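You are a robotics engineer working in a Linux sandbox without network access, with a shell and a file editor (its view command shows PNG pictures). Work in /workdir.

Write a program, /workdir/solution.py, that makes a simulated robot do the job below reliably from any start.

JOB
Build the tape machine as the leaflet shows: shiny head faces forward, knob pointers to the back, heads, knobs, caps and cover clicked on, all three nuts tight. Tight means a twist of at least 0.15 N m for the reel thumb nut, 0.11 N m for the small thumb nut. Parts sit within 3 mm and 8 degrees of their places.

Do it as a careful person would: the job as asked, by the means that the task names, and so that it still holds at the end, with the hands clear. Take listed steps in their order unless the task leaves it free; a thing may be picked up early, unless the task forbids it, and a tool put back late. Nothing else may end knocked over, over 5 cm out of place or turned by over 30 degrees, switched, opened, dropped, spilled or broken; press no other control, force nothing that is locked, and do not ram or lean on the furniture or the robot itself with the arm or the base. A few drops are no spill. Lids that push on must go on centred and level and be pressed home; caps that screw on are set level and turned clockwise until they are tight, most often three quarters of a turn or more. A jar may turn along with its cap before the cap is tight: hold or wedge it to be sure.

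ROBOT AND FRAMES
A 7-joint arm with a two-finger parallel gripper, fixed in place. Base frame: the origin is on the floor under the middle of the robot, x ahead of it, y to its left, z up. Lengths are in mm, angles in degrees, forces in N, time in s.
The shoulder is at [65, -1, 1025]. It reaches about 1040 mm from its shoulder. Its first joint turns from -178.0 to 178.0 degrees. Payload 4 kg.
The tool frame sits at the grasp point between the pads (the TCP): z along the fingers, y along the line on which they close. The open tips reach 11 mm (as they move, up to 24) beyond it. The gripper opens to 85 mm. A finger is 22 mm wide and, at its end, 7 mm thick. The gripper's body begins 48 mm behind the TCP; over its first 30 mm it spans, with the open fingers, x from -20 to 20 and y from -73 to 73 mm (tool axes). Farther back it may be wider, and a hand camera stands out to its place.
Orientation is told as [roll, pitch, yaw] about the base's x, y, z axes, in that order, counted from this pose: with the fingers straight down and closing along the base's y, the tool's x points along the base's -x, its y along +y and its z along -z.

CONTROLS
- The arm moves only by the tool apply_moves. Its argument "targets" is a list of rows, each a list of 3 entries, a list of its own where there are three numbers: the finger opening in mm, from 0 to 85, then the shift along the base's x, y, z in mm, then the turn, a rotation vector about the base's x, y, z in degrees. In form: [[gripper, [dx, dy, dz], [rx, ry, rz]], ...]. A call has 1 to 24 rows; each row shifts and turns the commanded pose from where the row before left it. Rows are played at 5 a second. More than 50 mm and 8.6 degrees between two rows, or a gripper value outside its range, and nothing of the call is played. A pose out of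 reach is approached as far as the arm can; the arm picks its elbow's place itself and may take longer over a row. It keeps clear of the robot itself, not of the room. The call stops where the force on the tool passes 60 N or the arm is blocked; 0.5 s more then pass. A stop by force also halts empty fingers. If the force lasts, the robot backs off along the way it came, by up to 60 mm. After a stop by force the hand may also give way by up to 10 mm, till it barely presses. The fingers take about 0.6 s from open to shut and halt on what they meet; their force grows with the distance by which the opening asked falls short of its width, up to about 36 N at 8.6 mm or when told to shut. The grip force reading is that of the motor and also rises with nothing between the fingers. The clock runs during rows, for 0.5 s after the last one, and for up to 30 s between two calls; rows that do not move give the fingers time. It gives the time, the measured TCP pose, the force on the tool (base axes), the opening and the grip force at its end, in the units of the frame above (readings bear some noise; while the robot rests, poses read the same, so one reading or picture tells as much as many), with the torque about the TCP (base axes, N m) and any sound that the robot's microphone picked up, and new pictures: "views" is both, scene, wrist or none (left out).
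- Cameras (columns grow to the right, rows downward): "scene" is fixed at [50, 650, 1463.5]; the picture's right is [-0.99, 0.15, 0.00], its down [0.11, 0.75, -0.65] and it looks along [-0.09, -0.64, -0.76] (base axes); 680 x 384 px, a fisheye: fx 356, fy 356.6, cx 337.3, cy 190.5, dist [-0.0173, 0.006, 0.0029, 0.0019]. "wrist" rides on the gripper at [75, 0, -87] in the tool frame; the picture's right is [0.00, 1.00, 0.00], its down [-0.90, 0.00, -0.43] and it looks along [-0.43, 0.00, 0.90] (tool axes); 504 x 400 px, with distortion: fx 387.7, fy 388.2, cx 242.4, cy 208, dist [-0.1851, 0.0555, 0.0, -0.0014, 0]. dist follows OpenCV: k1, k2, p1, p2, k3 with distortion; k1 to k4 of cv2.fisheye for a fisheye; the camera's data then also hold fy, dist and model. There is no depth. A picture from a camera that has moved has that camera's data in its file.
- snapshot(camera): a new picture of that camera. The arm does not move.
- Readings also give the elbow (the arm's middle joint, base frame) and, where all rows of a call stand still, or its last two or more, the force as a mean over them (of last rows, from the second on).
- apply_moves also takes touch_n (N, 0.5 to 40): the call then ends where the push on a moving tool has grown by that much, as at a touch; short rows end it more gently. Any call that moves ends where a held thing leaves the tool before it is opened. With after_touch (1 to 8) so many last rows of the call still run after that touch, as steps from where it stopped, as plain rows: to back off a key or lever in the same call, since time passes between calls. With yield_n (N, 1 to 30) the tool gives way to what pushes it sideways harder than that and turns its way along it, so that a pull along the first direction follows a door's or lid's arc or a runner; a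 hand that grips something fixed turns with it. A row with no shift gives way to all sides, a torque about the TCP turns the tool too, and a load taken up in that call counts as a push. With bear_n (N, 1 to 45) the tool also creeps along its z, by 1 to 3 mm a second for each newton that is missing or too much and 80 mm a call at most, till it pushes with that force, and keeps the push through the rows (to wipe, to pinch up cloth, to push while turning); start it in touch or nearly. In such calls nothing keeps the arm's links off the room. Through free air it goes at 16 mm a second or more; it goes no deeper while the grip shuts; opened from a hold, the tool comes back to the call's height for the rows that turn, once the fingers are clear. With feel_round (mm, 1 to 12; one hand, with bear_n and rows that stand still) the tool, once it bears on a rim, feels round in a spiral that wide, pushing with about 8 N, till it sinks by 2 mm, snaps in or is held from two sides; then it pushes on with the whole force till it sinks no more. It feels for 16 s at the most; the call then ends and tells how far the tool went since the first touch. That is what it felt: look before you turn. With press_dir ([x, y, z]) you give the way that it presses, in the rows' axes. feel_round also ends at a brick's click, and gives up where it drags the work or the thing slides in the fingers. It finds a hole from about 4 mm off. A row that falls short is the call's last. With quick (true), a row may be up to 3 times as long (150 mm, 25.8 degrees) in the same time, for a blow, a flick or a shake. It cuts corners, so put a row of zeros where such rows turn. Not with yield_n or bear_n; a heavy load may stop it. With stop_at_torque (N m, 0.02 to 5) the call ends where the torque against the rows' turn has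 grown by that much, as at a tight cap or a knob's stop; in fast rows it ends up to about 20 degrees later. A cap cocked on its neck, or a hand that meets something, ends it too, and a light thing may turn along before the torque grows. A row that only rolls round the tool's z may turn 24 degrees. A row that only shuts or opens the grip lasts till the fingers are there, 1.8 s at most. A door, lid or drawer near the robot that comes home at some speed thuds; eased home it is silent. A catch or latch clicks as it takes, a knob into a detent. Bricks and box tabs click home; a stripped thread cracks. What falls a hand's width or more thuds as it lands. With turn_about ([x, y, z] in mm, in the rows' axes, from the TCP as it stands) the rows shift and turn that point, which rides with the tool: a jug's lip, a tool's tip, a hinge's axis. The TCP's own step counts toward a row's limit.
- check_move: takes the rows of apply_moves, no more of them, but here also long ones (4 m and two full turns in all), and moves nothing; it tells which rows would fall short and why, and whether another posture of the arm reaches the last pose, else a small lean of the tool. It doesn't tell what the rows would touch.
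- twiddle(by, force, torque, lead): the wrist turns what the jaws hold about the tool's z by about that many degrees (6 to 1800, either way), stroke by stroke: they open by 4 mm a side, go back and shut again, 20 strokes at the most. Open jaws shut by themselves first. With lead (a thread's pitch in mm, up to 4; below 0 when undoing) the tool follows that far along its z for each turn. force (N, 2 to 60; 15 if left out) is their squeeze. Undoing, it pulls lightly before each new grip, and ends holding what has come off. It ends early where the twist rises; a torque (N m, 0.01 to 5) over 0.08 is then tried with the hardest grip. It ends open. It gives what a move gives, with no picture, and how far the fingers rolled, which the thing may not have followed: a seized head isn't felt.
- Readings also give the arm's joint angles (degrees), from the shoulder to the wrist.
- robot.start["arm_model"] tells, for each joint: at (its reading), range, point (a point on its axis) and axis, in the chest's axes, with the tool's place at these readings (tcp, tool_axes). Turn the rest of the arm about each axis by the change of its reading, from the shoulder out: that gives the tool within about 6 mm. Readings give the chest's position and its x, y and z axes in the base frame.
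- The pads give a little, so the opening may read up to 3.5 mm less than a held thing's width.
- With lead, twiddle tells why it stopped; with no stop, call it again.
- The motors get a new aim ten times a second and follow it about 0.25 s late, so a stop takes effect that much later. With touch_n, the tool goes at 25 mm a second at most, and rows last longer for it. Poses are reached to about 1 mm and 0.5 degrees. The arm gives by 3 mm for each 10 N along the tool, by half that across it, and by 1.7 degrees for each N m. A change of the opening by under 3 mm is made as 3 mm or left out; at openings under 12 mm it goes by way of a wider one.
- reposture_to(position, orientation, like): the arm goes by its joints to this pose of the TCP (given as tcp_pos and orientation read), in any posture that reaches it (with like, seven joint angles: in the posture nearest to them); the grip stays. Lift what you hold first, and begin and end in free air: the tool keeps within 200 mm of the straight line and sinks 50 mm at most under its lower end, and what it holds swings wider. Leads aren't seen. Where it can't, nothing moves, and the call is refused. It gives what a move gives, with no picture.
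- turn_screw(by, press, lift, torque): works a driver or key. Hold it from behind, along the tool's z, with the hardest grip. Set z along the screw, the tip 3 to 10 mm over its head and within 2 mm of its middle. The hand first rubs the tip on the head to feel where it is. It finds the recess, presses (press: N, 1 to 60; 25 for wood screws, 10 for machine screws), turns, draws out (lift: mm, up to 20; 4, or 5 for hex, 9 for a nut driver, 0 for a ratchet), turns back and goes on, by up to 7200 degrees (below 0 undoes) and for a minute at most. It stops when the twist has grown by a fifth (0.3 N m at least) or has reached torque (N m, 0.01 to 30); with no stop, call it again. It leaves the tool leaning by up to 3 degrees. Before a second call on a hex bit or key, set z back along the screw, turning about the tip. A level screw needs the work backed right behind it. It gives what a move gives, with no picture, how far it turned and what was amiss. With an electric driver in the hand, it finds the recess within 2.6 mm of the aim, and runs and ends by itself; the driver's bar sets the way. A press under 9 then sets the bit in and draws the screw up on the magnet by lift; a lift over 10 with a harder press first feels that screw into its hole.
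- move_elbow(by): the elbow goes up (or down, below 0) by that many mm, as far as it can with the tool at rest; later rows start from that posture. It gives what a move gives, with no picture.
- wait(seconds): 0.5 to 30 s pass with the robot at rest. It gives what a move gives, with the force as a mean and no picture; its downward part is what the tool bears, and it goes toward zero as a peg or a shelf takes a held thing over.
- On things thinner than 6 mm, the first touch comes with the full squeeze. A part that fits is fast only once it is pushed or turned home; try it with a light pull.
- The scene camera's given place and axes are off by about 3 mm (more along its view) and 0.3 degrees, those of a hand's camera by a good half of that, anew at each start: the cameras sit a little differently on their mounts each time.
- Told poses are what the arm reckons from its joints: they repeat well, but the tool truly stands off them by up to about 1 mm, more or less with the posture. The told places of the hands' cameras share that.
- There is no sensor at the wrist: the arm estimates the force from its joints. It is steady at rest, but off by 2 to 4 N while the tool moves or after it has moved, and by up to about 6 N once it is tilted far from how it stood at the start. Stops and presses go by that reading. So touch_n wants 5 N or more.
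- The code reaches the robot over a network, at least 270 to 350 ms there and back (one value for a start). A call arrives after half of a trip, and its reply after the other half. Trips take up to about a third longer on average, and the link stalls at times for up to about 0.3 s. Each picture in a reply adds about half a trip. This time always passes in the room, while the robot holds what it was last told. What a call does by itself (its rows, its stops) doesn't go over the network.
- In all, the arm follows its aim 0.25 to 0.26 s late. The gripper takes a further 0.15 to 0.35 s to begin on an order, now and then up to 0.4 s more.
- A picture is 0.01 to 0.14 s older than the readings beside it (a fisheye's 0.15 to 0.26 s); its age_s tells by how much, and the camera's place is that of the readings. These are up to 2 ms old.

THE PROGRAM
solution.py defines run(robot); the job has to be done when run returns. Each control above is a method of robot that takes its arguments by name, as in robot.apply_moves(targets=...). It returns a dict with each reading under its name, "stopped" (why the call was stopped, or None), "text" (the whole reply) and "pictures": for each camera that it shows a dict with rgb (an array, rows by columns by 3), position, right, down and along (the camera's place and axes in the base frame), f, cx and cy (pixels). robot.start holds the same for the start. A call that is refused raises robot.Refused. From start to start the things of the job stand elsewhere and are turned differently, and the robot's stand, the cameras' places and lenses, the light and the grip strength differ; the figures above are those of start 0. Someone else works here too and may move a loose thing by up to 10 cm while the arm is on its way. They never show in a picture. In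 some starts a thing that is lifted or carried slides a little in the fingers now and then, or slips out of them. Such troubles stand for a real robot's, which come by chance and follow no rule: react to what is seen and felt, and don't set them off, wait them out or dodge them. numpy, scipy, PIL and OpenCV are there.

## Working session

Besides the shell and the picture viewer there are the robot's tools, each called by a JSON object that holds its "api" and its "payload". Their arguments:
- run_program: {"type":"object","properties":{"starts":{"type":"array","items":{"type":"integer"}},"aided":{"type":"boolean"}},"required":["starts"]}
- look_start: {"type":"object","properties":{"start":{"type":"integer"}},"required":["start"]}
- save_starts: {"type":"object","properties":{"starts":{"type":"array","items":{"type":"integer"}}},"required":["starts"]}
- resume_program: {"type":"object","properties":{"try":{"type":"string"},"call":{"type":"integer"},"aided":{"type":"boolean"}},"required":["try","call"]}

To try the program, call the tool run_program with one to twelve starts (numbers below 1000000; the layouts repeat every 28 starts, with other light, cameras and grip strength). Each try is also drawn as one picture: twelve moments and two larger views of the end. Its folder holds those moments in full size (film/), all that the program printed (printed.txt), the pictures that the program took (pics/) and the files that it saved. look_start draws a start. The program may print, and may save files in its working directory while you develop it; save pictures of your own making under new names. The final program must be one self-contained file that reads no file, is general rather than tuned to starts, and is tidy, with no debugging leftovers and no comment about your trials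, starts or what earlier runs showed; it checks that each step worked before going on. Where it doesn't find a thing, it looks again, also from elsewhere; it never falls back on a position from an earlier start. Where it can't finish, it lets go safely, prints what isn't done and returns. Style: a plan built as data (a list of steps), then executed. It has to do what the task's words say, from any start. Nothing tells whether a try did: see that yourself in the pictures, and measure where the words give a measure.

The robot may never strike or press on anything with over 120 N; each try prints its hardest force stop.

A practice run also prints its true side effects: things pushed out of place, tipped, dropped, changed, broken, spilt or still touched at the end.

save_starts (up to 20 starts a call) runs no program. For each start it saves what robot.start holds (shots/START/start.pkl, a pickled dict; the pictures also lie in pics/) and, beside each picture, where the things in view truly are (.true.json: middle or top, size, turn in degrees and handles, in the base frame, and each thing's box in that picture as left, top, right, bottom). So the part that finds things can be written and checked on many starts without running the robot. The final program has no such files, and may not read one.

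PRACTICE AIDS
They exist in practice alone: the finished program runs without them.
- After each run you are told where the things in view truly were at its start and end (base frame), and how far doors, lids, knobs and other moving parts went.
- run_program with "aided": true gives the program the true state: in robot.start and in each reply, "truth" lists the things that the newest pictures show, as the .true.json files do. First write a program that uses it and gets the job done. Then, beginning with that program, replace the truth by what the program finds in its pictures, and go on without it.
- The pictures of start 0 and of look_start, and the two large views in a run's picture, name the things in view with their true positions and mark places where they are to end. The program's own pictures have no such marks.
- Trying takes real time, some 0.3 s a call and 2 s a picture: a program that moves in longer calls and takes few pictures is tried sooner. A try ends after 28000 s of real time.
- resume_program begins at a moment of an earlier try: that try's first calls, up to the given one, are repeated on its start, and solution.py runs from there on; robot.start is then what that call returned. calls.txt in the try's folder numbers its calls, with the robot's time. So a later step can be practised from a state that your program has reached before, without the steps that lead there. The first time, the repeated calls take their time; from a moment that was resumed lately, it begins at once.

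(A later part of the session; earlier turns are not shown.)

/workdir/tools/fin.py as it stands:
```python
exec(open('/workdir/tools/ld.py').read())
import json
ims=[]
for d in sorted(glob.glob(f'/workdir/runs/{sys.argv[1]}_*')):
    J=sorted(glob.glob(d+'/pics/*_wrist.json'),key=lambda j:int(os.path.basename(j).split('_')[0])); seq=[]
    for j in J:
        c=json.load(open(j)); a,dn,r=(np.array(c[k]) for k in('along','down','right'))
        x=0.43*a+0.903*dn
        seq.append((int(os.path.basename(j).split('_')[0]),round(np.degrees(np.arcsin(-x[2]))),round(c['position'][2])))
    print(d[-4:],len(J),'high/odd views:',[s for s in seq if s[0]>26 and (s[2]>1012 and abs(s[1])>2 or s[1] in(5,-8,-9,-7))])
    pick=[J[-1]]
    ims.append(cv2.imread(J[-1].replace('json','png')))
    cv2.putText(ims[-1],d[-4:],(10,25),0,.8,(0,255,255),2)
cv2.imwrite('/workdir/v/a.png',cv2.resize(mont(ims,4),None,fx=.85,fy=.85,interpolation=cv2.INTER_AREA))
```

View /workdir/v/a.png

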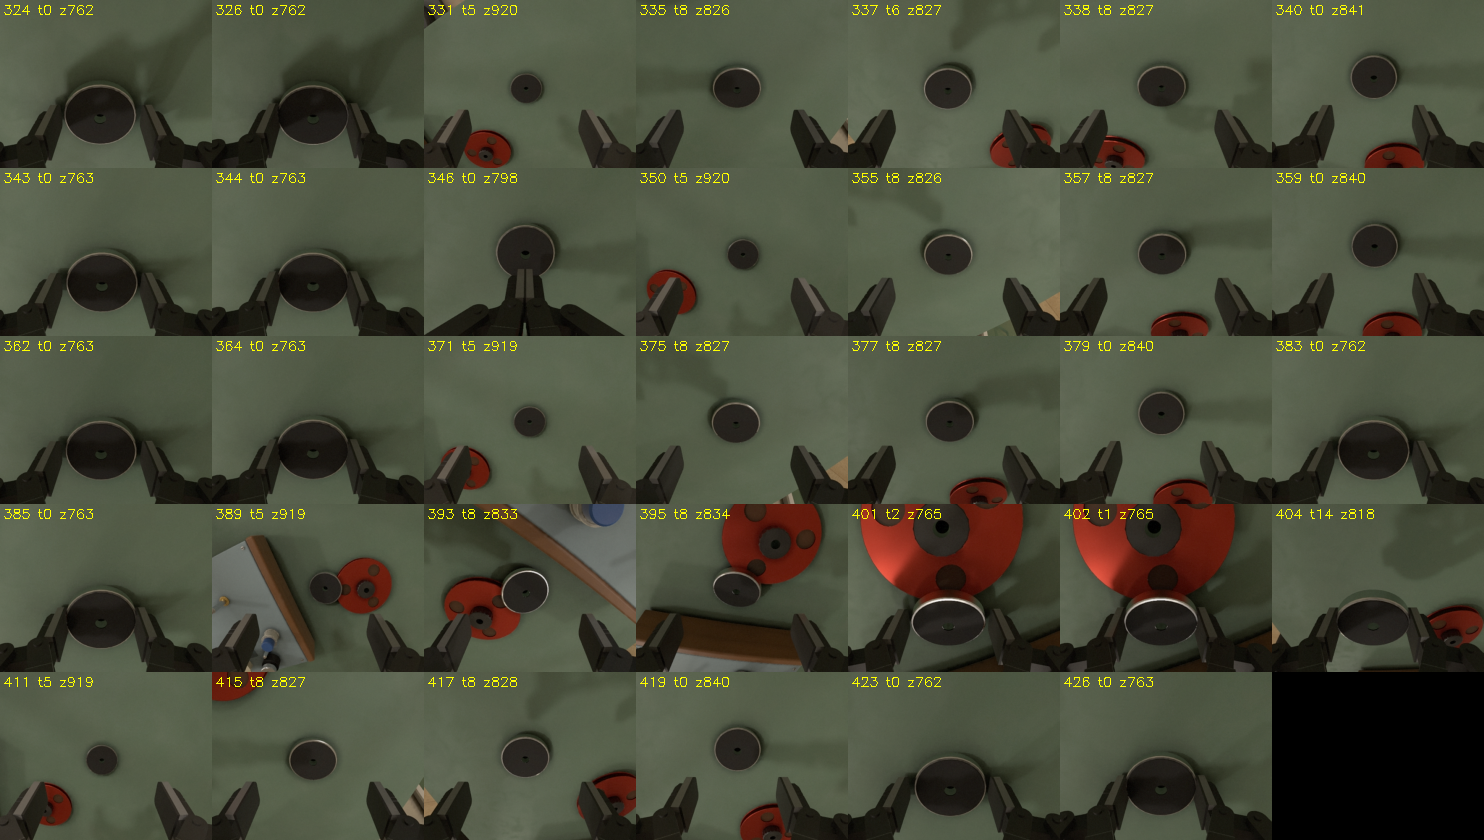

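```bash
cd /workdir; python3 - <<'EOF'
import glob,collections,re
C=collections.Counter(); N=collections.Counter(); per=collections.defaultdict(list); FF=collections.defaultdict(list)
for f in sorted(glob.glob('/workdir/runs/0[1-4]*/calls.log')):
    if int(f.split('/')[3][:3])<17: continue
    k=None; L=open(f).read().split('\n')
    for i,l in enumerate(L):
        if l.startswith('## step'): k=re.sub('left |right ','',l.split(', ')[1]); 
        elif l.startswith('## closed') and k:
            N[k]+=1
        elif l.startswith('## TROUBLE') and 'slipped' in l and k:
            C[k]+=1; per[f.split('/')[3]].append(k[:9])
for k in N: print(f'{k:22s} grips {N[k]:4d} slips {C[k]:3d} {100*C[k]/N[k]:.1f}%')
print(len(per)); 
for r,v in per.items():
    if len(v)>2 or 'reel plat' in v: print(r,v)
EOF
grep -A22 "left reel platter" runs/043_start7039/calls.log | cut -c1-200 | head -14
```

```text
erase head             grips  200 slips   4 2.0%
record head            grips  173 slips   5 2.9%
playback head          grips  170 slips   6 3.5%
speed knob             grips  146 slips   0 0.0%
level knob             grips  151 slips   1 0.7%
guide roller           grips  231 slips   0 0.0%
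rubber pinch roller    grips  107 slips   0 0.0%
small thumb nut        grips  169 slips   2 1.2%
roller cap             grips  245 slips   3 1.2%
head cover             grips  139 slips   5 3.6%
reel platter           grips  202 slips  12 5.9%
full reel              grips  113 slips   4 3.5%
empty reel             grips  104 slips   8 7.7%
reel thumb nut         grips  181 slips  10 5.5%
35
017_start2802 ['reel plat', 'empty ree', 'reel thum']
017_start2809 ['reel plat']
020_start2852 ['reel plat']
020_start2853 ['roller ca', 'empty ree', 'reel thum']
024_start504026 ['erase hea', 'empty ree', 'empty ree']
024_start504030 ['playback ', 'reel plat']
024_start504034 ['erase hea', 'roller ca', 'roller ca']
026_start616026 ['playback ', 'reel thum', 'reel thum']
027_start616032 ['record he', 'head cove', 'reel plat']
028_start504048 ['reel plat']
029_start504048 ['playback ', 'reel plat', 'reel plat', 'empty ree']
035_start504061 ['level kno', 'full reel', 'full reel', 'reel thum']
035_start616071 ['reel plat', 'reel thum']
037_start504097 ['playback ', 'reel plat']
037_start616094 ['reel plat']
037_start7033 ['reel plat', 'empty ree']
## step 7, left reel platter
330 t979.9 mv {d: [234.8,220.5,-50.6],g: 64.0,n: 13} -> [637.5,190.8,839.8] [0.0,0.0,140.0] F[0.3,0.1,1.0] w64.0 ff0.1 PIC 
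## hover reel platter [638.68 191.2  740.  ] True 0.49 True 0.0
331 t981.3 mv {d: [0.3,-0.2,-33.3],g: 64.0,n: 1} -> [638.6,190.4,806.8] [-0.1,0.0,140.0] F[1.4,0.2,0.8] w64.0 ff0.2 
332 t983.9 mv {touch_n: 10,d: [-0.8,0.2,-42.3],g: 64.0,n: 5} -> [637.3,190.5,763.8] [0.0,0.0,140.0] F[0.4,-0.2,0.8] w64.0 ff0.1 
333 t985.3 mv {d: [0.5,0.1,-2.3],g: 64.0,n: 3} -> [637.4,190.6,761.4] [-0.1,0.0,140.0] F[0.1,-0.3,1.1] w64.0 ff0.0 PIC 
## low reel platter [ 0.21 -0.26  0.  ] 0.7
334 t987.5 mv {d: [0,0,0],g: 0.0,n: 3} -> [637.3,191.0,761.7] [0.3,0.2,140.1] F[1.0,-0.3,0.8] w55.9 ff41.6 PIC 
## closed 55.9 56
## gauge [ 0.63 -0.02  0.  ] 0.0 0.68
335 t989.1 mv {d: [0.0,0.0,36.0],g: 0.0,n: 3} -> [637.7,191.0,797.2] [0.3,0.2,140.1] F[-0.3,0.2,-1.2] w55.9 ff41.6 
336 t992.2 mv {d: [-138.2,-146.2,108.6],g: 0.0,n: 10} -> [499.8,44.4,906.2] [0.0,0.0,140.1] F[0.8,-1.1,0.5] w55.9 ff41.8 PIC 
## gauge [-0.1   0.23  0.  ] 0.0 0.72
## deck [ 0.22 -0.01  0.  ] 59 0.64
```

```bash
cd /workdir; cmp solution.py solution_044.py && echo same
```

```text
same
```

{"api": "run_program", "payload": {"starts": [7046,7047,7048,7049,7050,7051,7052,7053,7054,7055,7056,7067], "aided": false}}

```text
start 7046: the program ran to its end; ended at 1749 s after 528 calls; force stops 0; side effects: none; picture: runs/044_start7046/film.png
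truly, at the start (base frame, mm): tape machine chassis middle [600.0, 115.0, 792.0], turned -91.0 degrees; reel platter middle [815.0, 334.0, 745.0], turned 23.0 degrees; full reel middle [793.0, 534.0, 752.0], turned -58.0 degrees; guide roller middle [677.0, 479.0, 749.0], turned -50.0 degrees; reel platter middle [774.0, -11.0, 745.0], turned -9.0 degrees; empty reel middle [674.0, -314.0, 752.0], turned 2.0 degrees; guide roller middle [699.0, -148.0, 749.0], turned -29.0 degrees; rubber pinch roller middle [539.0, -144.0, 749.0], turned 98.0 degrees; reel thumb nut middle [593.0, 471.0, 747.0], turned 95.0 degrees; roller cap middle [658.0, 316.0, 746.0], turned -27.0 degrees; speed knob middle [446.0, 135.0, 749.0], turned -3.0 degrees; reel thumb nut middle [671.0, -212.0, 747.0], turned 156.0 degrees; roller cap middle [638.0, -100.0, 746.0], turned 106.0 degrees; level knob middle [756.0, 74.0, 749.0], turned 111.0 degrees; erase head middle [790.0, 125.0, 750.0], turned 101.0 degrees; record head middle [456.0, 23.0, 750.0], turned -83.0 degrees
truly, at the end (base frame, mm): tape machine chassis middle [599.0, 115.0, 792.0], turned -91.0 degrees; reel platter middle [644.0, 39.0, 805.0], turned -28.0 degrees; full reel middle [646.0, 190.0, 822.0], turned -122.0 degrees; guide roller middle [563.0, -2.0, 809.0], turned -122.0 degrees; empty reel middle [643.0, 39.0, 822.0], turned 0.0 degrees; guide roller middle [567.0, 234.0, 809.0], turned 127.0 degrees; rubber pinch roller middle [516.0, 22.0, 809.0], turned 97.0 degrees; reel thumb nut middle [646.0, 189.0, 841.0], turned 43.0 degrees; roller cap middle [566.0, 234.0, 825.0], turned -119.0 degrees; speed knob middle [513.0, 235.0, 809.0], turned -90.0 degrees; reel thumb nut middle [643.0, 39.0,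 841.0], turned 84.0 degrees; roller cap middle [563.0, -2.0, 825.0], turned 126.0 degrees; level knob middle [513.0, 187.0, 809.0], turned -91.0 degrees; erase head middle [547.0, 150.0, 808.0], turned -91.0 degrees; record head middle [546.0, 116.0, 808.0], turned -91.0 degrees; playback head middle [545.0, 82.0, 809.0], turned -92.0 degrees
The tape machine is built.

start 7047: the program ran to its end; ended at 1443 s after 414 calls; force stops 0; side effects: none; picture: runs/044_start7047/film.png
truly, at the start (base frame, mm): tape machine chassis middle [517.0, 0.0, 792.0], turned 3.0 degrees; reel platter middle [543.0, 284.0, 745.0], turned 13.0 degrees; full reel middle [690.0, 421.0, 752.0], turned -98.0 degrees; guide roller middle [615.0, 157.0, 749.0], turned -42.0 degrees; reel platter middle [283.0, -365.0, 745.0], turned -22.0 degrees; empty reel middle [699.0, -267.0, 752.0], turned -147.0 degrees; guide roller middle [479.0, -221.0, 749.0], turned 138.0 degrees; rubber pinch roller middle [457.0, -294.0, 749.0], turned -22.0 degrees; reel thumb nut middle [633.0, 288.0, 747.0], turned 38.0 degrees; roller cap middle [343.0, 204.0, 746.0], turned 178.0 degrees; speed knob middle [508.0, 349.0, 749.0], turned -171.0 degrees; reel thumb nut middle [297.0, 40.0, 747.0], turned 137.0 degrees; roller cap middle [565.0, -150.0, 746.0], turned 91.0 degrees; level knob middle [394.0, -384.0, 749.0], turned -172.0 degrees; erase head middle [578.0, 408.0, 750.0], turned -64.0 degrees; record head middle [507.0, -346.0, 750.0], turned 130.0 degrees
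truly, at the end (base frame, mm): tape machine chassis middle [517.0, 0.0, 792.0], turned 3.0 degrees; full reel middle [439.0, 41.0, 822.0], turned -82.0 degrees; guide roller middle [636.0, -30.0, 809.0], turned -132.0 degrees; reel platter middle [590.0, 47.0, 805.0], turned -19.0 degrees; empty reel middle [589.0, 48.0, 822.0], turned -144.0 degrees; guide roller middle [401.0, -40.0, 809.0], turned 111.0 degrees; rubber pinch roller middle [615.0, -77.0, 809.0], turned -98.0 degrees; reel thumb nut middle [590.0, 48.0, 841.0], turned 29.0 degrees; roller cap middle [636.0, -30.0, 825.0], turned -178.0 degrees; speed knob middle [403.0, -94.0, 809.0], turned 3.0 degrees; reel thumb nut middle [440.0, 41.0, 841.0], turned 5.0 degrees; roller cap middle [401.0, -41.0, 825.0], turned 117.0 degrees; level knob middle [451.0, -91.0, 809.0], turned 2.0 degrees; record head middle [519.0, -54.0, 808.0], turned 2.0 degrees; playback head middle [553.0, -52.0, 808.0], turned 3.0 degrees; small thumb nut middle [614.0, -77.0, 825.0], turned 130.0 degrees
The tape machine is built.

start 7048: the program ran to its end; ended at 1627 s after 460 calls; force stops 0; side effects: none; picture: runs/044_start7048/film.png
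truly, at the start (base frame, mm): tape machine chassis middle [521.0, -27.0, 792.0], turned 167.0 degrees; reel platter middle [580.0, 245.0, 745.0], turned -175.0 degrees; full reel middle [530.0, 394.0, 752.0], turned -135.0 degrees; guide roller middle [305.0, 88.0, 749.0], turned 11.0 degrees; reel platter middle [726.0, -270.0, 745.0], turned 111.0 degrees; empty reel middle [513.0, -439.0, 752.0], turned 11.0 degrees; guide roller middle [323.0, -315.0, 749.0], turned -121.0 degrees; rubber pinch roller middle [500.0, -316.0, 749.0], turned 24.0 degrees; reel thumb nut middle [403.0, 207.0, 747.0], turned 1.0 degrees; roller cap middle [511.0, 208.0, 746.0], turned -76.0 degrees; speed knob middle [682.0, 309.0, 749.0], turned 165.0 degrees; reel thumb nut middle [416.0, -472.0, 747.0], turned 110.0 degrees; roller cap middle [663.0, -400.0, 746.0], turned 168.0 degrees; level knob middle [317.0, -217.0, 749.0], turned 21.0 degrees; erase head middle [450.0, 208.0, 750.0], turned 134.0 degrees; record head middle [328.0, -389.0, 750.0], turned -144.0 degrees
truly, at the end (base frame, mm): tape machine chassis middle [521.0, -27.0, 792.0], turned 167.0 degrees; full reel middle [583.0, -88.0, 822.0], turned -117.0 degrees; guide roller middle [644.0, -20.0, 809.0], turned -32.0 degrees; reel platter middle [437.0, -54.0, 805.0], turned 127.0 degrees; empty reel middle [437.0, -54.0, 822.0], turned 28.0 degrees; guide roller middle [414.0, 34.0, 809.0], turned -123.0 degrees; rubber pinch roller middle [448.0, 73.0, 809.0], turned 111.0 degrees; reel thumb nut middle [583.0, -88.0, 841.0], turned 6.0 degrees; roller cap middle [414.0, 34.0, 825.0], turned -98.0 degrees; speed knob middle [656.0, 32.0, 809.0], turned 166.0 degrees; reel thumb nut middle [437.0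, -54.0, 841.0], turned 132.0 degrees; roller cap middle [644.0, -20.0, 825.0], turned 144.0 degrees; level knob middle [609.0, 43.0, 809.0], turned 166.0 degrees; erase head middle [566.0, 17.0, 808.0], turned 167.0 degrees; record head middle [533.0, 25.0, 808.0], turned 167.0 degrees; playback head middle [500.0, 33.0, 808.0], turned 167.0 degrees
The tape machine is built.

start 7049: the program ran to its end; ended at 1435 s after 414 calls; force stops 0; side effects: none; picture: runs/044_start7049/film.png
truly, at the start (base frame, mm): tape machine chassis middle [481.0, -22.0, 792.0], turned -90.0 degrees; reel platter middle [527.0, 193.0, 745.0], turned 1.0 degrees; full reel middle [745.0, 249.0, 752.0], turned -67.0 degrees; guide roller middle [305.0, 259.0, 749.0], turned 53.0 degrees; reel platter middle [492.0, -419.0, 745.0], turned -110.0 degrees; empty reel middle [379.0, -390.0, 752.0], turned -171.0 degrees; guide roller middle [378.0, -223.0, 749.0], turned -29.0 degrees; reel thumb nut middle [363.0, 179.0, 747.0], turned 176.0 degrees; speed knob middle [629.0, 404.0, 749.0], turned 177.0 degrees; level knob middle [613.0, -275.0, 749.0], turned 28.0 degrees; erase head middle [318.0, 185.0, 750.0], turned -123.0 degrees; playback head middle [596.0, 341.0, 750.0], turned -144.0 degrees; head cover middle [376.0, 392.0, 745.0], turned -142.0 degrees; tape machine leaflet middle [813.0, -64.0, 873.0], turned -81.0 degrees
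truly, at the end (base frame, mm): tape machine chassis middle [481.0, -22.0, 792.0], turned -90.0 degrees; reel platter middle [525.0, -97.0, 805.0], turned -87.0 degrees; full reel middle [527.0, 53.0, 822.0], turned -106.0 degrees; guide roller middle [446.0, -140.0, 809.0], turned -97.0 degrees; empty reel middle [525.0, -97.0, 822.0], turned -171.0 degrees; guide roller middle [447.0, 96.0, 809.0], turned 131.0 degrees; rubber pinch roller middle [399.0, -116.0, 809.0], turned -121.0 degrees; reel thumb nut middle [526.0, 53.0, 841.0], turned 63.0 degrees; roller cap middle [447.0, 96.0, 825.0], turned -73.0 degrees; speed knob middle [394.0, 96.0, 809.0], turned -92.0 degrees; reel thumb nut middle [526.0, -97.0, 841.0], turned -123.0 degrees; roller cap middle [446.0, -140.0, 825.0], turned -108.0 degrees; level knob middle [393.0, 48.0, 809.0], turned -91.0 degrees; small thumb nut middle [400.0, -116.0, 825.0], turned 174.0 degrees; head cover middle [429.0, -22.0, 828.0], turned 90.0 degrees; tape machine leaflet middle [813.0, -64.0, 873.0], turned -81.0 degrees
The tape machine is built.

start 7050: the program ran to its end; ended at 1796 s after 538 calls; force stops 0; side effects: none; picture: runs/044_start7050/film.png
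truly, at the start (base frame, mm): tape machine chassis middle [397.0, 372.0, 792.0], turned -45.0 degrees; reel platter middle [562.0, 536.0, 745.0], turned 6.0 degrees; full reel middle [110.0, 706.0, 752.0], turned -180.0 degrees; guide roller middle [235.0, 328.0, 749.0], turned -61.0 degrees; reel platter middle [606.0, 145.0, 745.0], turned 57.0 degrees; empty reel middle [778.0, 140.0, 752.0], turned -52.0 degrees; guide roller middle [605.0, 20.0, 749.0], turned 159.0 degrees; rubber pinch roller middle [516.0, 192.0, 749.0], turned -35.0 degrees; reel thumb nut middle [425.0, 675.0, 747.0], turned -3.0 degrees; roller cap middle [271.0, 566.0, 746.0], turned -165.0 degrees; speed knob middle [352.0, 671.0, 749.0], turned -161.0 degrees; reel thumb nut middle [595.0, 456.0, 747.0], turned -54.0 degrees; roller cap middle [330.0, 218.0, 746.0], turned -116.0 degrees; level knob middle [651.0, 50.0, 749.0], turned -15.0 degrees; erase head middle [64.0, 590.0, 750.0], turned -106.0 degrees; record head middle [402.0, 168.0, 750.0], turned -147.0 degrees
truly, at the end (base frame, mm): tape machine chassis middle [397.0, 372.0, 792.0], turned -45.0 degrees; full reel middle [376.0, 456.0, 822.0], turned 160.0 degrees; guide roller middle [289.0, 431.0, 809.0], turned -156.0 degrees; reel platter middle [482.0, 350.0, 805.0], turned 41.0 degrees; empty reel middle [482.0, 351.0, 822.0], turned -31.0 degrees; guide roller middle [456.0, 263.0, 809.0], turned 74.0 degrees; rubber pinch roller middle [406.0, 248.0, 809.0], turned 39.0 degrees; reel thumb nut middle [376.0, 457.0, 841.0], turned -74.0 degrees; roller cap middle [289.0, 430.0, 825.0], turned 152.0 degrees; speed knob middle [251.0, 393.0, 809.0], turned -44.0 degrees; reel thumb nut middle [482.0,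 351.0, 841.0], turned -118.0 degrees; roller cap middle [456.0, 264.0, 825.0], turned -160.0 degrees; level knob middle [285.0, 359.0, 809.0], turned -46.0 degrees; record head middle [359.0, 334.0, 808.0], turned -45.0 degrees; playback head middle [383.0, 310.0, 808.0], turned -45.0 degrees; small thumb nut middle [406.0, 248.0, 825.0], turned 139.0 degrees
The tape machine is built.

start 7051: the program ran to its end; ended at 1420 s after 400 calls; force stops 0; side effects: none; picture: runs/044_start7051/film.png
truly, at the start (base frame, mm): tape machine chassis middle [336.0, -308.0, 792.0], turned -135.0 degrees; reel platter middle [454.0, -427.0, 745.0], turned 163.0 degrees; full reel middle [671.0, -167.0, 752.0], turned 14.0 degrees; guide roller middle [563.0, -339.0, 749.0], turned 89.0 degrees; reel platter middle [235.0, -509.0, 745.0], turned -119.0 degrees; empty reel middle [63.0, -588.0, 752.0], turned -136.0 degrees; guide roller middle [-30.0, -446.0, 749.0], turned 133.0 degrees; rubber pinch roller middle [283.0, -563.0, 749.0], turned -155.0 degrees; reel thumb nut middle [495.0, -31.0, 747.0], turned -18.0 degrees; roller cap middle [363.0, -55.0, 746.0], turned -93.0 degrees; speed knob middle [430.0, -79.0, 749.0], turned -54.0 degrees; reel thumb nut middle [248.0, -603.0, 747.0], turned 127.0 degrees; roller cap middle [304.0, -138.0, 746.0], turned -74.0 degrees; level knob middle [166.0, -463.0, 749.0], turned 158.0 degrees; erase head middle [524.0, -80.0, 750.0], turned -116.0 degrees; record head middle [367.0, -527.0, 750.0], turned 60.0 degrees
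truly, at the end (base frame, mm): tape machine chassis middle [336.0, -308.0, 792.0], turned -135.0 degrees; reel platter middle [315.0, -392.0, 805.0], turned 80.0 degrees; full reel middle [421.0, -286.0, 822.0], turned -13.0 degrees; guide roller middle [228.0, -367.0, 809.0], turned -38.0 degrees; empty reel middle [315.0, -392.0, 822.0], turned -61.0 degrees; guide roller middle [395.0, -200.0, 809.0], turned -153.0 degrees; rubber pinch roller middle [212.0, -317.0, 809.0], turned -81.0 degrees; reel thumb nut middle [421.0, -286.0, 841.0], turned -124.0 degrees; roller cap middle [228.0, -366.0, 825.0], turned -136.0 degrees; speed knob middle [357.0, -162.0, 809.0], turned -133.0 degrees; reel thumb nut middle [315.0, -392.0, 841.0], turned 82.0 degrees; roller cap middle [395.0, -199.0, 825.0], turned -109.0 degrees; level knob middle [323.0, -196.0, 809.0], turned -130.0 degrees; record head middle [298.0, -270.0, 808.0], turned -135.0 degrees; playback head middle [274.0, -294.0, 808.0], turned -135.0 degrees; small thumb nut middle [212.0, -317.0, 825.0], turned 88.0 degrees
The tape machine is built.

start 7052: the program ran to its end; ended at 1900 s after 532 calls; force stops 0; side effects: none; picture: runs/044_start7052/film.png
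truly, at the start (base frame, mm): tape machine chassis middle [385.0, 462.0, 792.0], turned -40.0 degrees; reel platter middle [399.0, 711.0, 745.0], turned -33.0 degrees; full reel middle [49.0, 773.0, 752.0], turned -63.0 degrees; guide roller middle [378.0, 784.0, 749.0], turned 132.0 degrees; reel platter middle [611.0, 110.0, 745.0], turned 129.0 degrees; empty reel middle [692.0, 273.0, 752.0], turned 37.0 degrees; rubber pinch roller middle [452.0, 234.0, 749.0], turned 138.0 degrees; reel thumb nut middle [155.0, 546.0, 747.0], turned -88.0 degrees; speed knob middle [227.0, 683.0, 749.0], turned -56.0 degrees; reel thumb nut middle [552.0, 247.0, 747.0], turned 139.0 degrees; roller cap middle [626.0, 367.0, 746.0], turned -11.0 degrees; erase head middle [146.0, 621.0, 750.0], turned 153.0 degrees; record head middle [484.0, 189.0, 750.0], turned -175.0 degrees; playback head middle [257.0, 651.0, 750.0], turned -14.0 degrees; small thumb nut middle [500.0, 263.0, 746.0], turned -170.0 degrees; head cover middle [23.0, 621.0, 745.0], turned 143.0 degrees
truly, at the end (base frame, mm): tape machine chassis middle [385.0, 462.0, 792.0], turned -40.0 degrees; reel platter middle [471.0, 447.0, 805.0], turned -57.0 degrees; full reel middle [356.0, 544.0, 822.0], turned -101.0 degrees; guide roller middle [453.0, 358.0, 809.0], turned 39.0 degrees; empty reel middle [471.0, 448.0, 822.0], turned -3.0 degrees; guide roller middle [272.0, 511.0, 809.0], turned -65.0 degrees; rubber pinch roller middle [404.0, 339.0, 809.0], turned 127.0 degrees; reel thumb nut middle [471.0, 448.0, 841.0], turned -155.0 degrees; roller cap middle [452.0, 359.0, 825.0], turned -126.0 degrees; speed knob middle [238.0, 470.0, 809.0], turned -41.0 degrees; reel thumb nut middle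 [356.0, 544.0, 841.0], turned 110.0 degrees; roller cap middle [272.0, 511.0, 825.0], turned -52.0 degrees; level knob middle [275.0, 439.0, 809.0], turned -40.0 degrees; small thumb nut middle [404.0, 339.0, 825.0], turned -112.0 degrees; head cover middle [351.0, 422.0, 828.0], turned 140.0 degrees; tape machine leaflet middle [650.0, 763.0, 873.0], turned -30.0 degrees
The tape machine is built.

start 7053: the program ran to its end; ended at 1433 s after 407 calls; force stops 0; side effects: none; picture: runs/044_start7053/film.png
truly, at the start (base frame, mm): tape machine chassis middle [378.0, 336.0, 792.0], turned -45.0 degrees; reel platter middle [244.0, 521.0, 745.0], turned 26.0 degrees; full reel middle [234.0, 675.0, 752.0], turned 116.0 degrees; guide roller middle [53.0, 590.0, 749.0], turned 20.0 degrees; reel platter middle [589.0, -45.0, 745.0], turned -19.0 degrees; empty reel middle [755.0, 191.0, 752.0], turned -102.0 degrees; guide roller middle [663.0, 91.0, 749.0], turned -177.0 degrees; rubber pinch roller middle [454.0, 72.0, 749.0], turned -147.0 degrees; reel thumb nut middle [107.0, 501.0, 747.0], turned 173.0 degrees; roller cap middle [246.0, 258.0, 746.0], turned 118.0 degrees; speed knob middle [150.0, 407.0, 749.0], turned -135.0 degrees; reel thumb nut middle [617.0, 141.0, 747.0], turned -138.0 degrees; roller cap middle [502.0, 168.0, 746.0], turned -111.0 degrees; level knob middle [331.0, 140.0, 749.0], turned 149.0 degrees; erase head middle [159.0, 540.0, 750.0], turned 25.0 degrees; record head middle [607.0, 355.0, 750.0], turned -175.0 degrees
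truly, at the end (base frame, mm): tape machine chassis middle [378.0, 336.0, 792.0], turned -45.0 degrees; reel platter middle [463.0, 314.0, 805.0], turned -19.0 degrees; full reel middle [357.0, 422.0, 822.0], turned 70.0 degrees; guide roller middle [270.0, 395.0, 809.0], turned -5.0 degrees; empty reel middle [462.0, 315.0, 822.0], turned -145.0 degrees; guide roller middle [437.0, 228.0, 809.0], turned 98.0 degrees; rubber pinch roller middle [387.0, 212.0, 809.0], turned -83.0 degrees; reel thumb nut middle [357.0, 421.0, 841.0], turned 119.0 degrees; roller cap middle [270.0, 395.0, 825.0], turned 81.0 degrees; speed knob middle [233.0, 357.0, 809.0], turned -46.0 degrees; reel thumb nut middle [463.0, 315.0, 841.0], turned 162.0 degrees; roller cap middle [437.0, 228.0, 825.0], turned -96.0 degrees; level knob middle [266.0, 323.0, 809.0], turned -44.0 degrees; erase head middle [316.0, 322.0, 808.0], turned -45.0 degrees; record head middle [340.0, 298.0, 808.0], turned -45.0 degrees; playback head middle [364.0, 274.0, 808.0], turned -44.0 degrees
The tape machine is built.

start 7054: the program ran to its end; ended at 1650 s after 475 calls; force stops 0; side effects: none; picture: runs/044_start7054/film.png
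truly, at the start (base frame, mm): tape machine chassis middle [395.0, 382.0, 792.0], turned -43.0 degrees; reel platter middle [285.0, 616.0, 745.0], turned -164.0 degrees; full reel middle [201.0, 786.0, 752.0], turned -99.0 degrees; guide roller middle [442.0, 629.0, 749.0], turned -45.0 degrees; reel platter middle [579.0, 161.0, 745.0], turned 115.0 degrees; empty reel middle [807.0, 234.0, 752.0], turned -120.0 degrees; guide roller middle [379.0, 158.0, 749.0], turned 17.0 degrees; rubber pinch roller middle [491.0, 66.0, 749.0], turned 65.0 degrees; reel thumb nut middle [519.0, 499.0, 747.0], turned -136.0 degrees; roller cap middle [117.0, 453.0, 746.0], turned 115.0 degrees; speed knob middle [85.0, 520.0, 749.0], turned -155.0 degrees; reel thumb nut middle [650.0, 21.0, 747.0], turned 47.0 degrees; level knob middle [466.0, 128.0, 749.0], turned 151.0 degrees; erase head middle [272.0, 288.0, 750.0], turned -71.0 degrees; record head middle [663.0, 379.0, 750.0], turned -160.0 degrees; playback head middle [101.0, 560.0, 750.0], turned -42.0 degrees
truly, at the end (base frame, mm): tape machine chassis middle [395.0, 382.0, 792.0], turned -43.0 degrees; reel platter middle [480.0, 364.0, 805.0], turned 151.0 degrees; full reel middle [370.0, 466.0, 822.0], turned -155.0 degrees; guide roller middle [458.0, 275.0, 809.0], turned -160.0 degrees; empty reel middle [480.0, 364.0, 822.0], turned -118.0 degrees; guide roller middle [284.0, 436.0, 809.0], turned 63.0 degrees; rubber pinch roller middle [408.0, 258.0, 809.0], turned 133.0 degrees; reel thumb nut middle [480.0, 364.0, 841.0], turned 166.0 degrees; roller cap middle [457.0, 276.0, 825.0], turned 72.0 degrees; speed knob middle [248.0, 397.0, 809.0], turned -45.0 degrees; reel thumb nut middle [370.0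, 466.0, 841.0], turned 22.0 degrees; roller cap middle [284.0, 436.0, 825.0], turned 118.0 degrees; level knob middle [283.0, 365.0, 809.0], turned -42.0 degrees; erase head middle [333.0, 366.0, 808.0], turned -43.0 degrees; record head middle [358.0, 342.0, 808.0], turned -43.0 degrees; playback head middle [383.0, 319.0, 808.0], turned -43.0 degrees
The tape machine is built.

start 7055: the program ran to its end; ended at 1554 s after 446 calls; force stops 0; side effects: none; picture: runs/044_start7055/film.png
truly, at the start (base frame, mm): tape machine chassis middle [326.0, 437.0, 792.0], turned -44.0 degrees; reel platter middle [304.0, 728.0, 745.0], turned 108.0 degrees; full reel middle [191.0, 796.0, 752.0], turned -13.0 degrees; guide roller middle [34.0, 544.0, 749.0], turned 95.0 degrees; reel platter middle [459.0, 597.0, 745.0], turned 73.0 degrees; empty reel middle [699.0, 263.0, 752.0], turned 116.0 degrees; guide roller middle [495.0, 103.0, 749.0], turned 137.0 degrees; rubber pinch roller middle [294.0, 252.0, 749.0], turned -85.0 degrees; reel thumb nut middle [128.0, 597.0, 747.0], turned 89.0 degrees; roller cap middle [90.0, 492.0, 746.0], turned -135.0 degrees; speed knob middle [95.0, 550.0, 749.0], turned -72.0 degrees; reel thumb nut middle [509.0, 207.0, 747.0], turned -115.0 degrees; roller cap middle [543.0, 522.0, 746.0], turned 135.0 degrees; level knob middle [540.0, 255.0, 749.0], turned -85.0 degrees; erase head middle [175.0, 648.0, 750.0], turned -115.0 degrees; record head middle [454.0, 238.0, 750.0], turned -35.0 degrees
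truly, at the end (base frame, mm): tape machine chassis middle [326.0, 438.0, 792.0], turned -44.0 degrees; reel platter middle [411.0, 418.0, 805.0], turned 53.0 degrees; full reel middle [303.0, 522.0, 822.0], turned -55.0 degrees; guide roller middle [386.0, 330.0, 809.0], turned -49.0 degrees; empty reel middle [411.0, 418.0, 822.0], turned 82.0 degrees; guide roller middle [216.0, 494.0, 809.0], turned -137.0 degrees; rubber pinch roller middle [337.0, 314.0, 809.0], turned -79.0 degrees; reel thumb nut middle [303.0, 522.0, 841.0], turned 43.0 degrees; roller cap middle [386.0, 330.0, 825.0], turned -172.0 degrees; speed knob middle [180.0, 457.0, 809.0], turned -45.0 degrees; reel thumb nut middle [411.0, 418.0, 841.0], turned -170.0 degrees; roller cap middle [217.0, 495.0, 825.0], turned 158.0 degrees; level knob middle [214.0, 423.0, 809.0], turned -43.0 degrees; erase head middle [264.0, 423.0, 808.0], turned -44.0 degrees; playback head middle [313.0, 375.0, 808.0], turned -44.0 degrees; small thumb nut middle [337.0, 314.0, 825.0], turned -53.0 degrees
The tape machine is built.

start 7056: the program ran to its end; ended at 1361 s after 387 calls; force stops 0; side effects: none; picture: runs/044_start7056/film.png
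truly, at the start (base frame, mm): tape machine chassis middle [340.0, 369.0, 792.0], turned -45.0 degrees; reel platter middle [224.0, 622.0, 745.0], turned 84.0 degrees; full reel middle [319.0, 698.0, 752.0], turned -142.0 degrees; guide roller middle [137.0, 693.0, 749.0], turned 154.0 degrees; reel platter middle [595.0, 411.0, 745.0], turned 101.0 degrees; empty reel middle [612.0, 45.0, 752.0], turned -83.0 degrees; guide roller middle [530.0, 228.0, 749.0], turned -142.0 degrees; rubber pinch roller middle [422.0, 143.0, 749.0], turned -58.0 degrees; reel thumb nut middle [104.0, 393.0, 747.0], turned -75.0 degrees; roller cap middle [143.0, 539.0, 746.0], turned -80.0 degrees; speed knob middle [110.0, 583.0, 749.0], turned 155.0 degrees; reel thumb nut middle [451.0, 68.0, 747.0], turned -17.0 degrees; roller cap middle [303.0, 199.0, 746.0], turned -80.0 degrees; level knob middle [578.0, 210.0, 749.0], turned 152.0 degrees; erase head middle [431.0, 595.0, 750.0], turned -83.0 degrees; record head middle [497.0, 138.0, 750.0], turned 23.0 degrees
truly, at the end (base frame, mm): tape machine chassis middle [340.0, 369.0, 792.0], turned -45.0 degrees; full reel middle [318.0, 454.0, 822.0], turned 178.0 degrees; guide roller middle [232.0, 427.0, 809.0], turned -127.0 degrees; reel platter middle [425.0, 348.0, 805.0], turned 57.0 degrees; empty reel middle [424.0, 347.0, 822.0], turned -111.0 degrees; guide roller middle [399.0, 260.0, 809.0], turned 123.0 degrees; rubber pinch roller middle [349.0, 245.0, 809.0], turned 17.0 degrees; reel thumb nut middle [425.0, 348.0, 841.0], turned -137.0 degrees; roller cap middle [232.0, 427.0, 825.0], turned -95.0 degrees; speed knob middle [194.0, 390.0, 809.0], turned -43.0 degrees; reel thumb nut middle [318.0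, 453.0, 841.0], turned -21.0 degrees; roller cap middle [399.0, 261.0, 825.0], turned -123.0 degrees; level knob middle [228.0, 356.0, 809.0], turned -45.0 degrees; erase head middle [278.0, 355.0, 808.0], turned -46.0 degrees; playback head middle [326.0, 307.0, 808.0], turned -44.0 degrees; small thumb nut middle [349.0, 245.0, 825.0], turned 172.0 degrees
The tape machine is built.

start 7067: the program ran to its end; ended at 2136 s after 599 calls; force stops 0; side effects: none; picture: runs/044_start7067/film.png
truly, at the start (base frame, mm): tape machine chassis middle [455.0, -30.0, 792.0], turned -90.0 degrees; reel platter middle [638.0, 191.0, 745.0], turned -128.0 degrees; full reel middle [567.0, 332.0, 752.0], turned -139.0 degrees; guide roller middle [435.0, 177.0, 749.0], turned 79.0 degrees; reel platter middle [404.0, -312.0, 745.0], turned -148.0 degrees; empty reel middle [469.0, -454.0, 752.0], turned 145.0 degrees; guide roller middle [272.0, -295.0, 749.0], turned -26.0 degrees; rubber pinch roller middle [302.0, -418.0, 749.0], turned 64.0 degrees; reel thumb nut middle [311.0, 319.0, 747.0], turned -145.0 degrees; roller cap middle [618.0, 106.0, 746.0], turned -68.0 degrees; speed knob middle [468.0, 317.0, 749.0], turned 89.0 degrees; reel thumb nut middle [657.0, -3.0, 747.0], turned -36.0 degrees; roller cap middle [559.0, -321.0, 746.0], turned 113.0 degrees; level knob middle [674.0, -87.0, 749.0], turned 107.0 degrees; erase head middle [385.0, 187.0, 750.0], turned 147.0 degrees; record head middle [508.0, -257.0, 750.0], turned -136.0 degrees
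truly, at the end (base frame, mm): tape machine chassis middle [455.0, -30.0, 792.0], turned -90.0 degrees; full reel middle [500.0, 45.0, 822.0], turned -168.0 degrees; guide roller middle [420.0, -148.0, 809.0], turned -80.0 degrees; reel platter middle [500.0, -105.0, 805.0], turned -169.0 degrees; empty reel middle [501.0, -105.0, 822.0], turned 121.0 degrees; guide roller middle [420.0, 87.0, 809.0], turned 14.0 degrees; rubber pinch roller middle [374.0, -124.0, 809.0], turned 144.0 degrees; reel thumb nut middle [500.0, 45.0, 841.0], turned 149.0 degrees; roller cap middle [420.0, -148.0, 825.0], turned -128.0 degrees; speed knob middle [367.0, 88.0, 809.0], turned -89.0 degrees; reel thumb nut middle [500.0, -105.0, 841.0], turned -69.0 degrees; roller cap middle [420.0, 88.0, 825.0], turned 124.0 degrees; level knob middle [367.0, 40.0, 809.0], turned -89.0 degrees; playback head middle [402.0, -64.0, 808.0], turned -90.0 degrees; small thumb nut middle [374.0, -124.0, 825.0], turned -7.0 degrees; head cover middle [403.0, -30.0, 828.0], turned 90.0 degrees
The tape machine is built.
```

```bash
cd /workdir && cmp solution.py solution_044.py && echo same && python3 tools/fin.py 044
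```

```text
same
7046 166 high/odd views: [(162, 12, 1043), (187, 5, 1013), (188, 5, 1011), (190, 5, 1013), (191, 5, 1012), (192, -8, 893), (193, -8, 892), (194, -8, 893), (195, -8, 893)]
7047 122 high/odd views: []
7048 157 high/odd views: [(75, 5, 1012), (76, 5, 1013), (78, 5, 1013), (79, 5, 1012), (80, -8, 893), (82, -8, 892), (83, -8, 892), (84, -8, 892), (291, 5, 1071), (292, 5, 1071), (293, 5, 1070), (294, 5, 1070), (295, 12, 1130), (296, 12, 1129), (298, 12, 1130), (299, 12, 1130), (300, -8, 888), (301, -8, 888), (302, -8, 889), (303, -8, 888), (318, 5, 1013), (319, 5, 1012), (320, 5, 1013), (321, 5, 1012), (322, -8, 888), (323, -8, 887), (324, -8, 888), (326, -8, 887)]
7049 121 high/odd views: []
7050 189 high/odd views: [(27, -10, 1026), (93, 5, 1013), (94, 5, 1012), (95, 5, 1012), (97, 5, 1012), (98, -8, 893), (99, -8, 892), (100, -8, 893), (102, -8, 893), (111, 12, 1042), (415, 5, 1013), (416, 5, 1013), (417, 5, 1012), (418, 5, 1013), (419, -8, 903), (420, -8, 904), (421, -8, 902), (422, -8, 903), (477, 5, 1013), (479, 5, 1013), (480, 5, 1013), (481, 5, 1012), (482, -8, 928), (483, -8, 928), (485, -8, 927), (511, 5, 1013), (512, 5, 1012), (513, 5, 1014), (514, 5, 1012), (515, -8, 928), (516, -8, 929), (517, -8, 928), (518, -8, 928)]
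7051 113 high/odd views: []
7052 188 high/odd views: [(128, 12, 1042), (208, 5, 1012), (209, 12, 1020), (210, 8, 1015), (212, -8, 896), (214, -8, 896), (215, -8, 896), (216, -8, 895), (217, 12, 1130), (219, 12, 1129), (220, 12, 1130), (221, 12, 1129), (222, 12, 1183), (223, 12, 1184), (225, 12, 1183), (226, 12, 1184), (227, 33, 1193), (228, 33, 1191), (229, 33, 1192), (230, 33, 1192), (231, 33, 1192), (232, -8, 953), (235, -7, 954), (236, -8, 954), (237, -8, 901), (241, -8, 901), (256, 5, 1013), (257, 5, 1013), (258, 5, 1013), (259, 5, 1012), (260, -8, 896), (262, -8, 895), (263, -8, 896), (264, -8, 895), (280, 5, 1012), (281, 5, 1012), (282, 5, 1012), (283, 5, 1012), (285, -8, 893), (286, -8, 893), (287, -8, 893), (288, -8, 893)]
7053 119 high/odd views: [(152, 12, 1042)]
7054 148 high/odd views: [(97, 12, 1043), (232, 5, 1012), (233, 5, 1012), (234, 5, 1012), (235, 5, 1012), (236, -8, 893), (237, -8, 892), (239, -8, 893), (240, -8, 894)]
7055 144 high/odd views: [(84, 14, 1044), (93, 12, 1183), (94, 12, 1184), (95, 12, 1184), (96, 12, 1183), (97, 33, 1192), (99, 33, 1192), (100, 33, 1192), (101, 33, 1192), (102, 33, 1192)]
7056 114 high/odd views: []
7067 223 high/odd views: [(85, 5, 1071), (86, 5, 1070), (87, 5, 1071), (89, 5, 1070), (90, -8, 950), (91, -8, 950), (93, -8, 950), (94, -8, 950), (111, 5, 1012), (113, 5, 1012), (114, 5, 1013), (115, 5, 1013), (116, -8, 892), (118, -8, 891), (119, -8, 891), (120, -8, 891), (137, 5, 1013), (138, 5, 1012), (139, 5, 1012), (141, 5, 1012), (142, -8, 893), (143, -8, 892), (144, -8, 893), (145, -8, 893), (210, 5, 1013), (211, 5, 1013), (213, 5, 1013), (214, 5, 1012), (215, -8, 894), (216, -8, 894), (217, -8, 895), (218, -8, 894), (234, 5, 1012), (236, 5, 1012), (237, 5, 1013), (238, 5, 1013), (239, -8, 892), (240, -8, 893), (241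, -8, 894), (242, -8, 892), (383, 5, 1071), (384, 5, 1070), (385, 5, 1071), (386, 5, 1070), (387, -8, 947), (388, -8, 948), (389, -8, 948), (390, -8, 949), (406, 5, 1011), (407, 5, 1012), (408, 5, 1014), (409, 5, 1012), (410, -8, 890), (411, -8, 890), (412, -8, 890), (413, -8, 890), (429, 5, 1013), (430, 5, 1012), (431, 5, 1013), (432, 5, 1013), (433, -8, 888), (434, -8, 888), (435, -8, 888), (436, -8, 888), (485, 5, 1012), (488, 5, 1013), (489, 5, 1012), (490, 5, 1013), (491, -8, 940), (492, -8, 940), (493, -8, 940), (494, -8, 939), (503, 5, 1011), (504, 5, 1012), (505, 5, 1013), (506, 5, 1013), (507, -8, 940), (508, -8, 940), (509, -8, 940), (510, -7, 941)]
```

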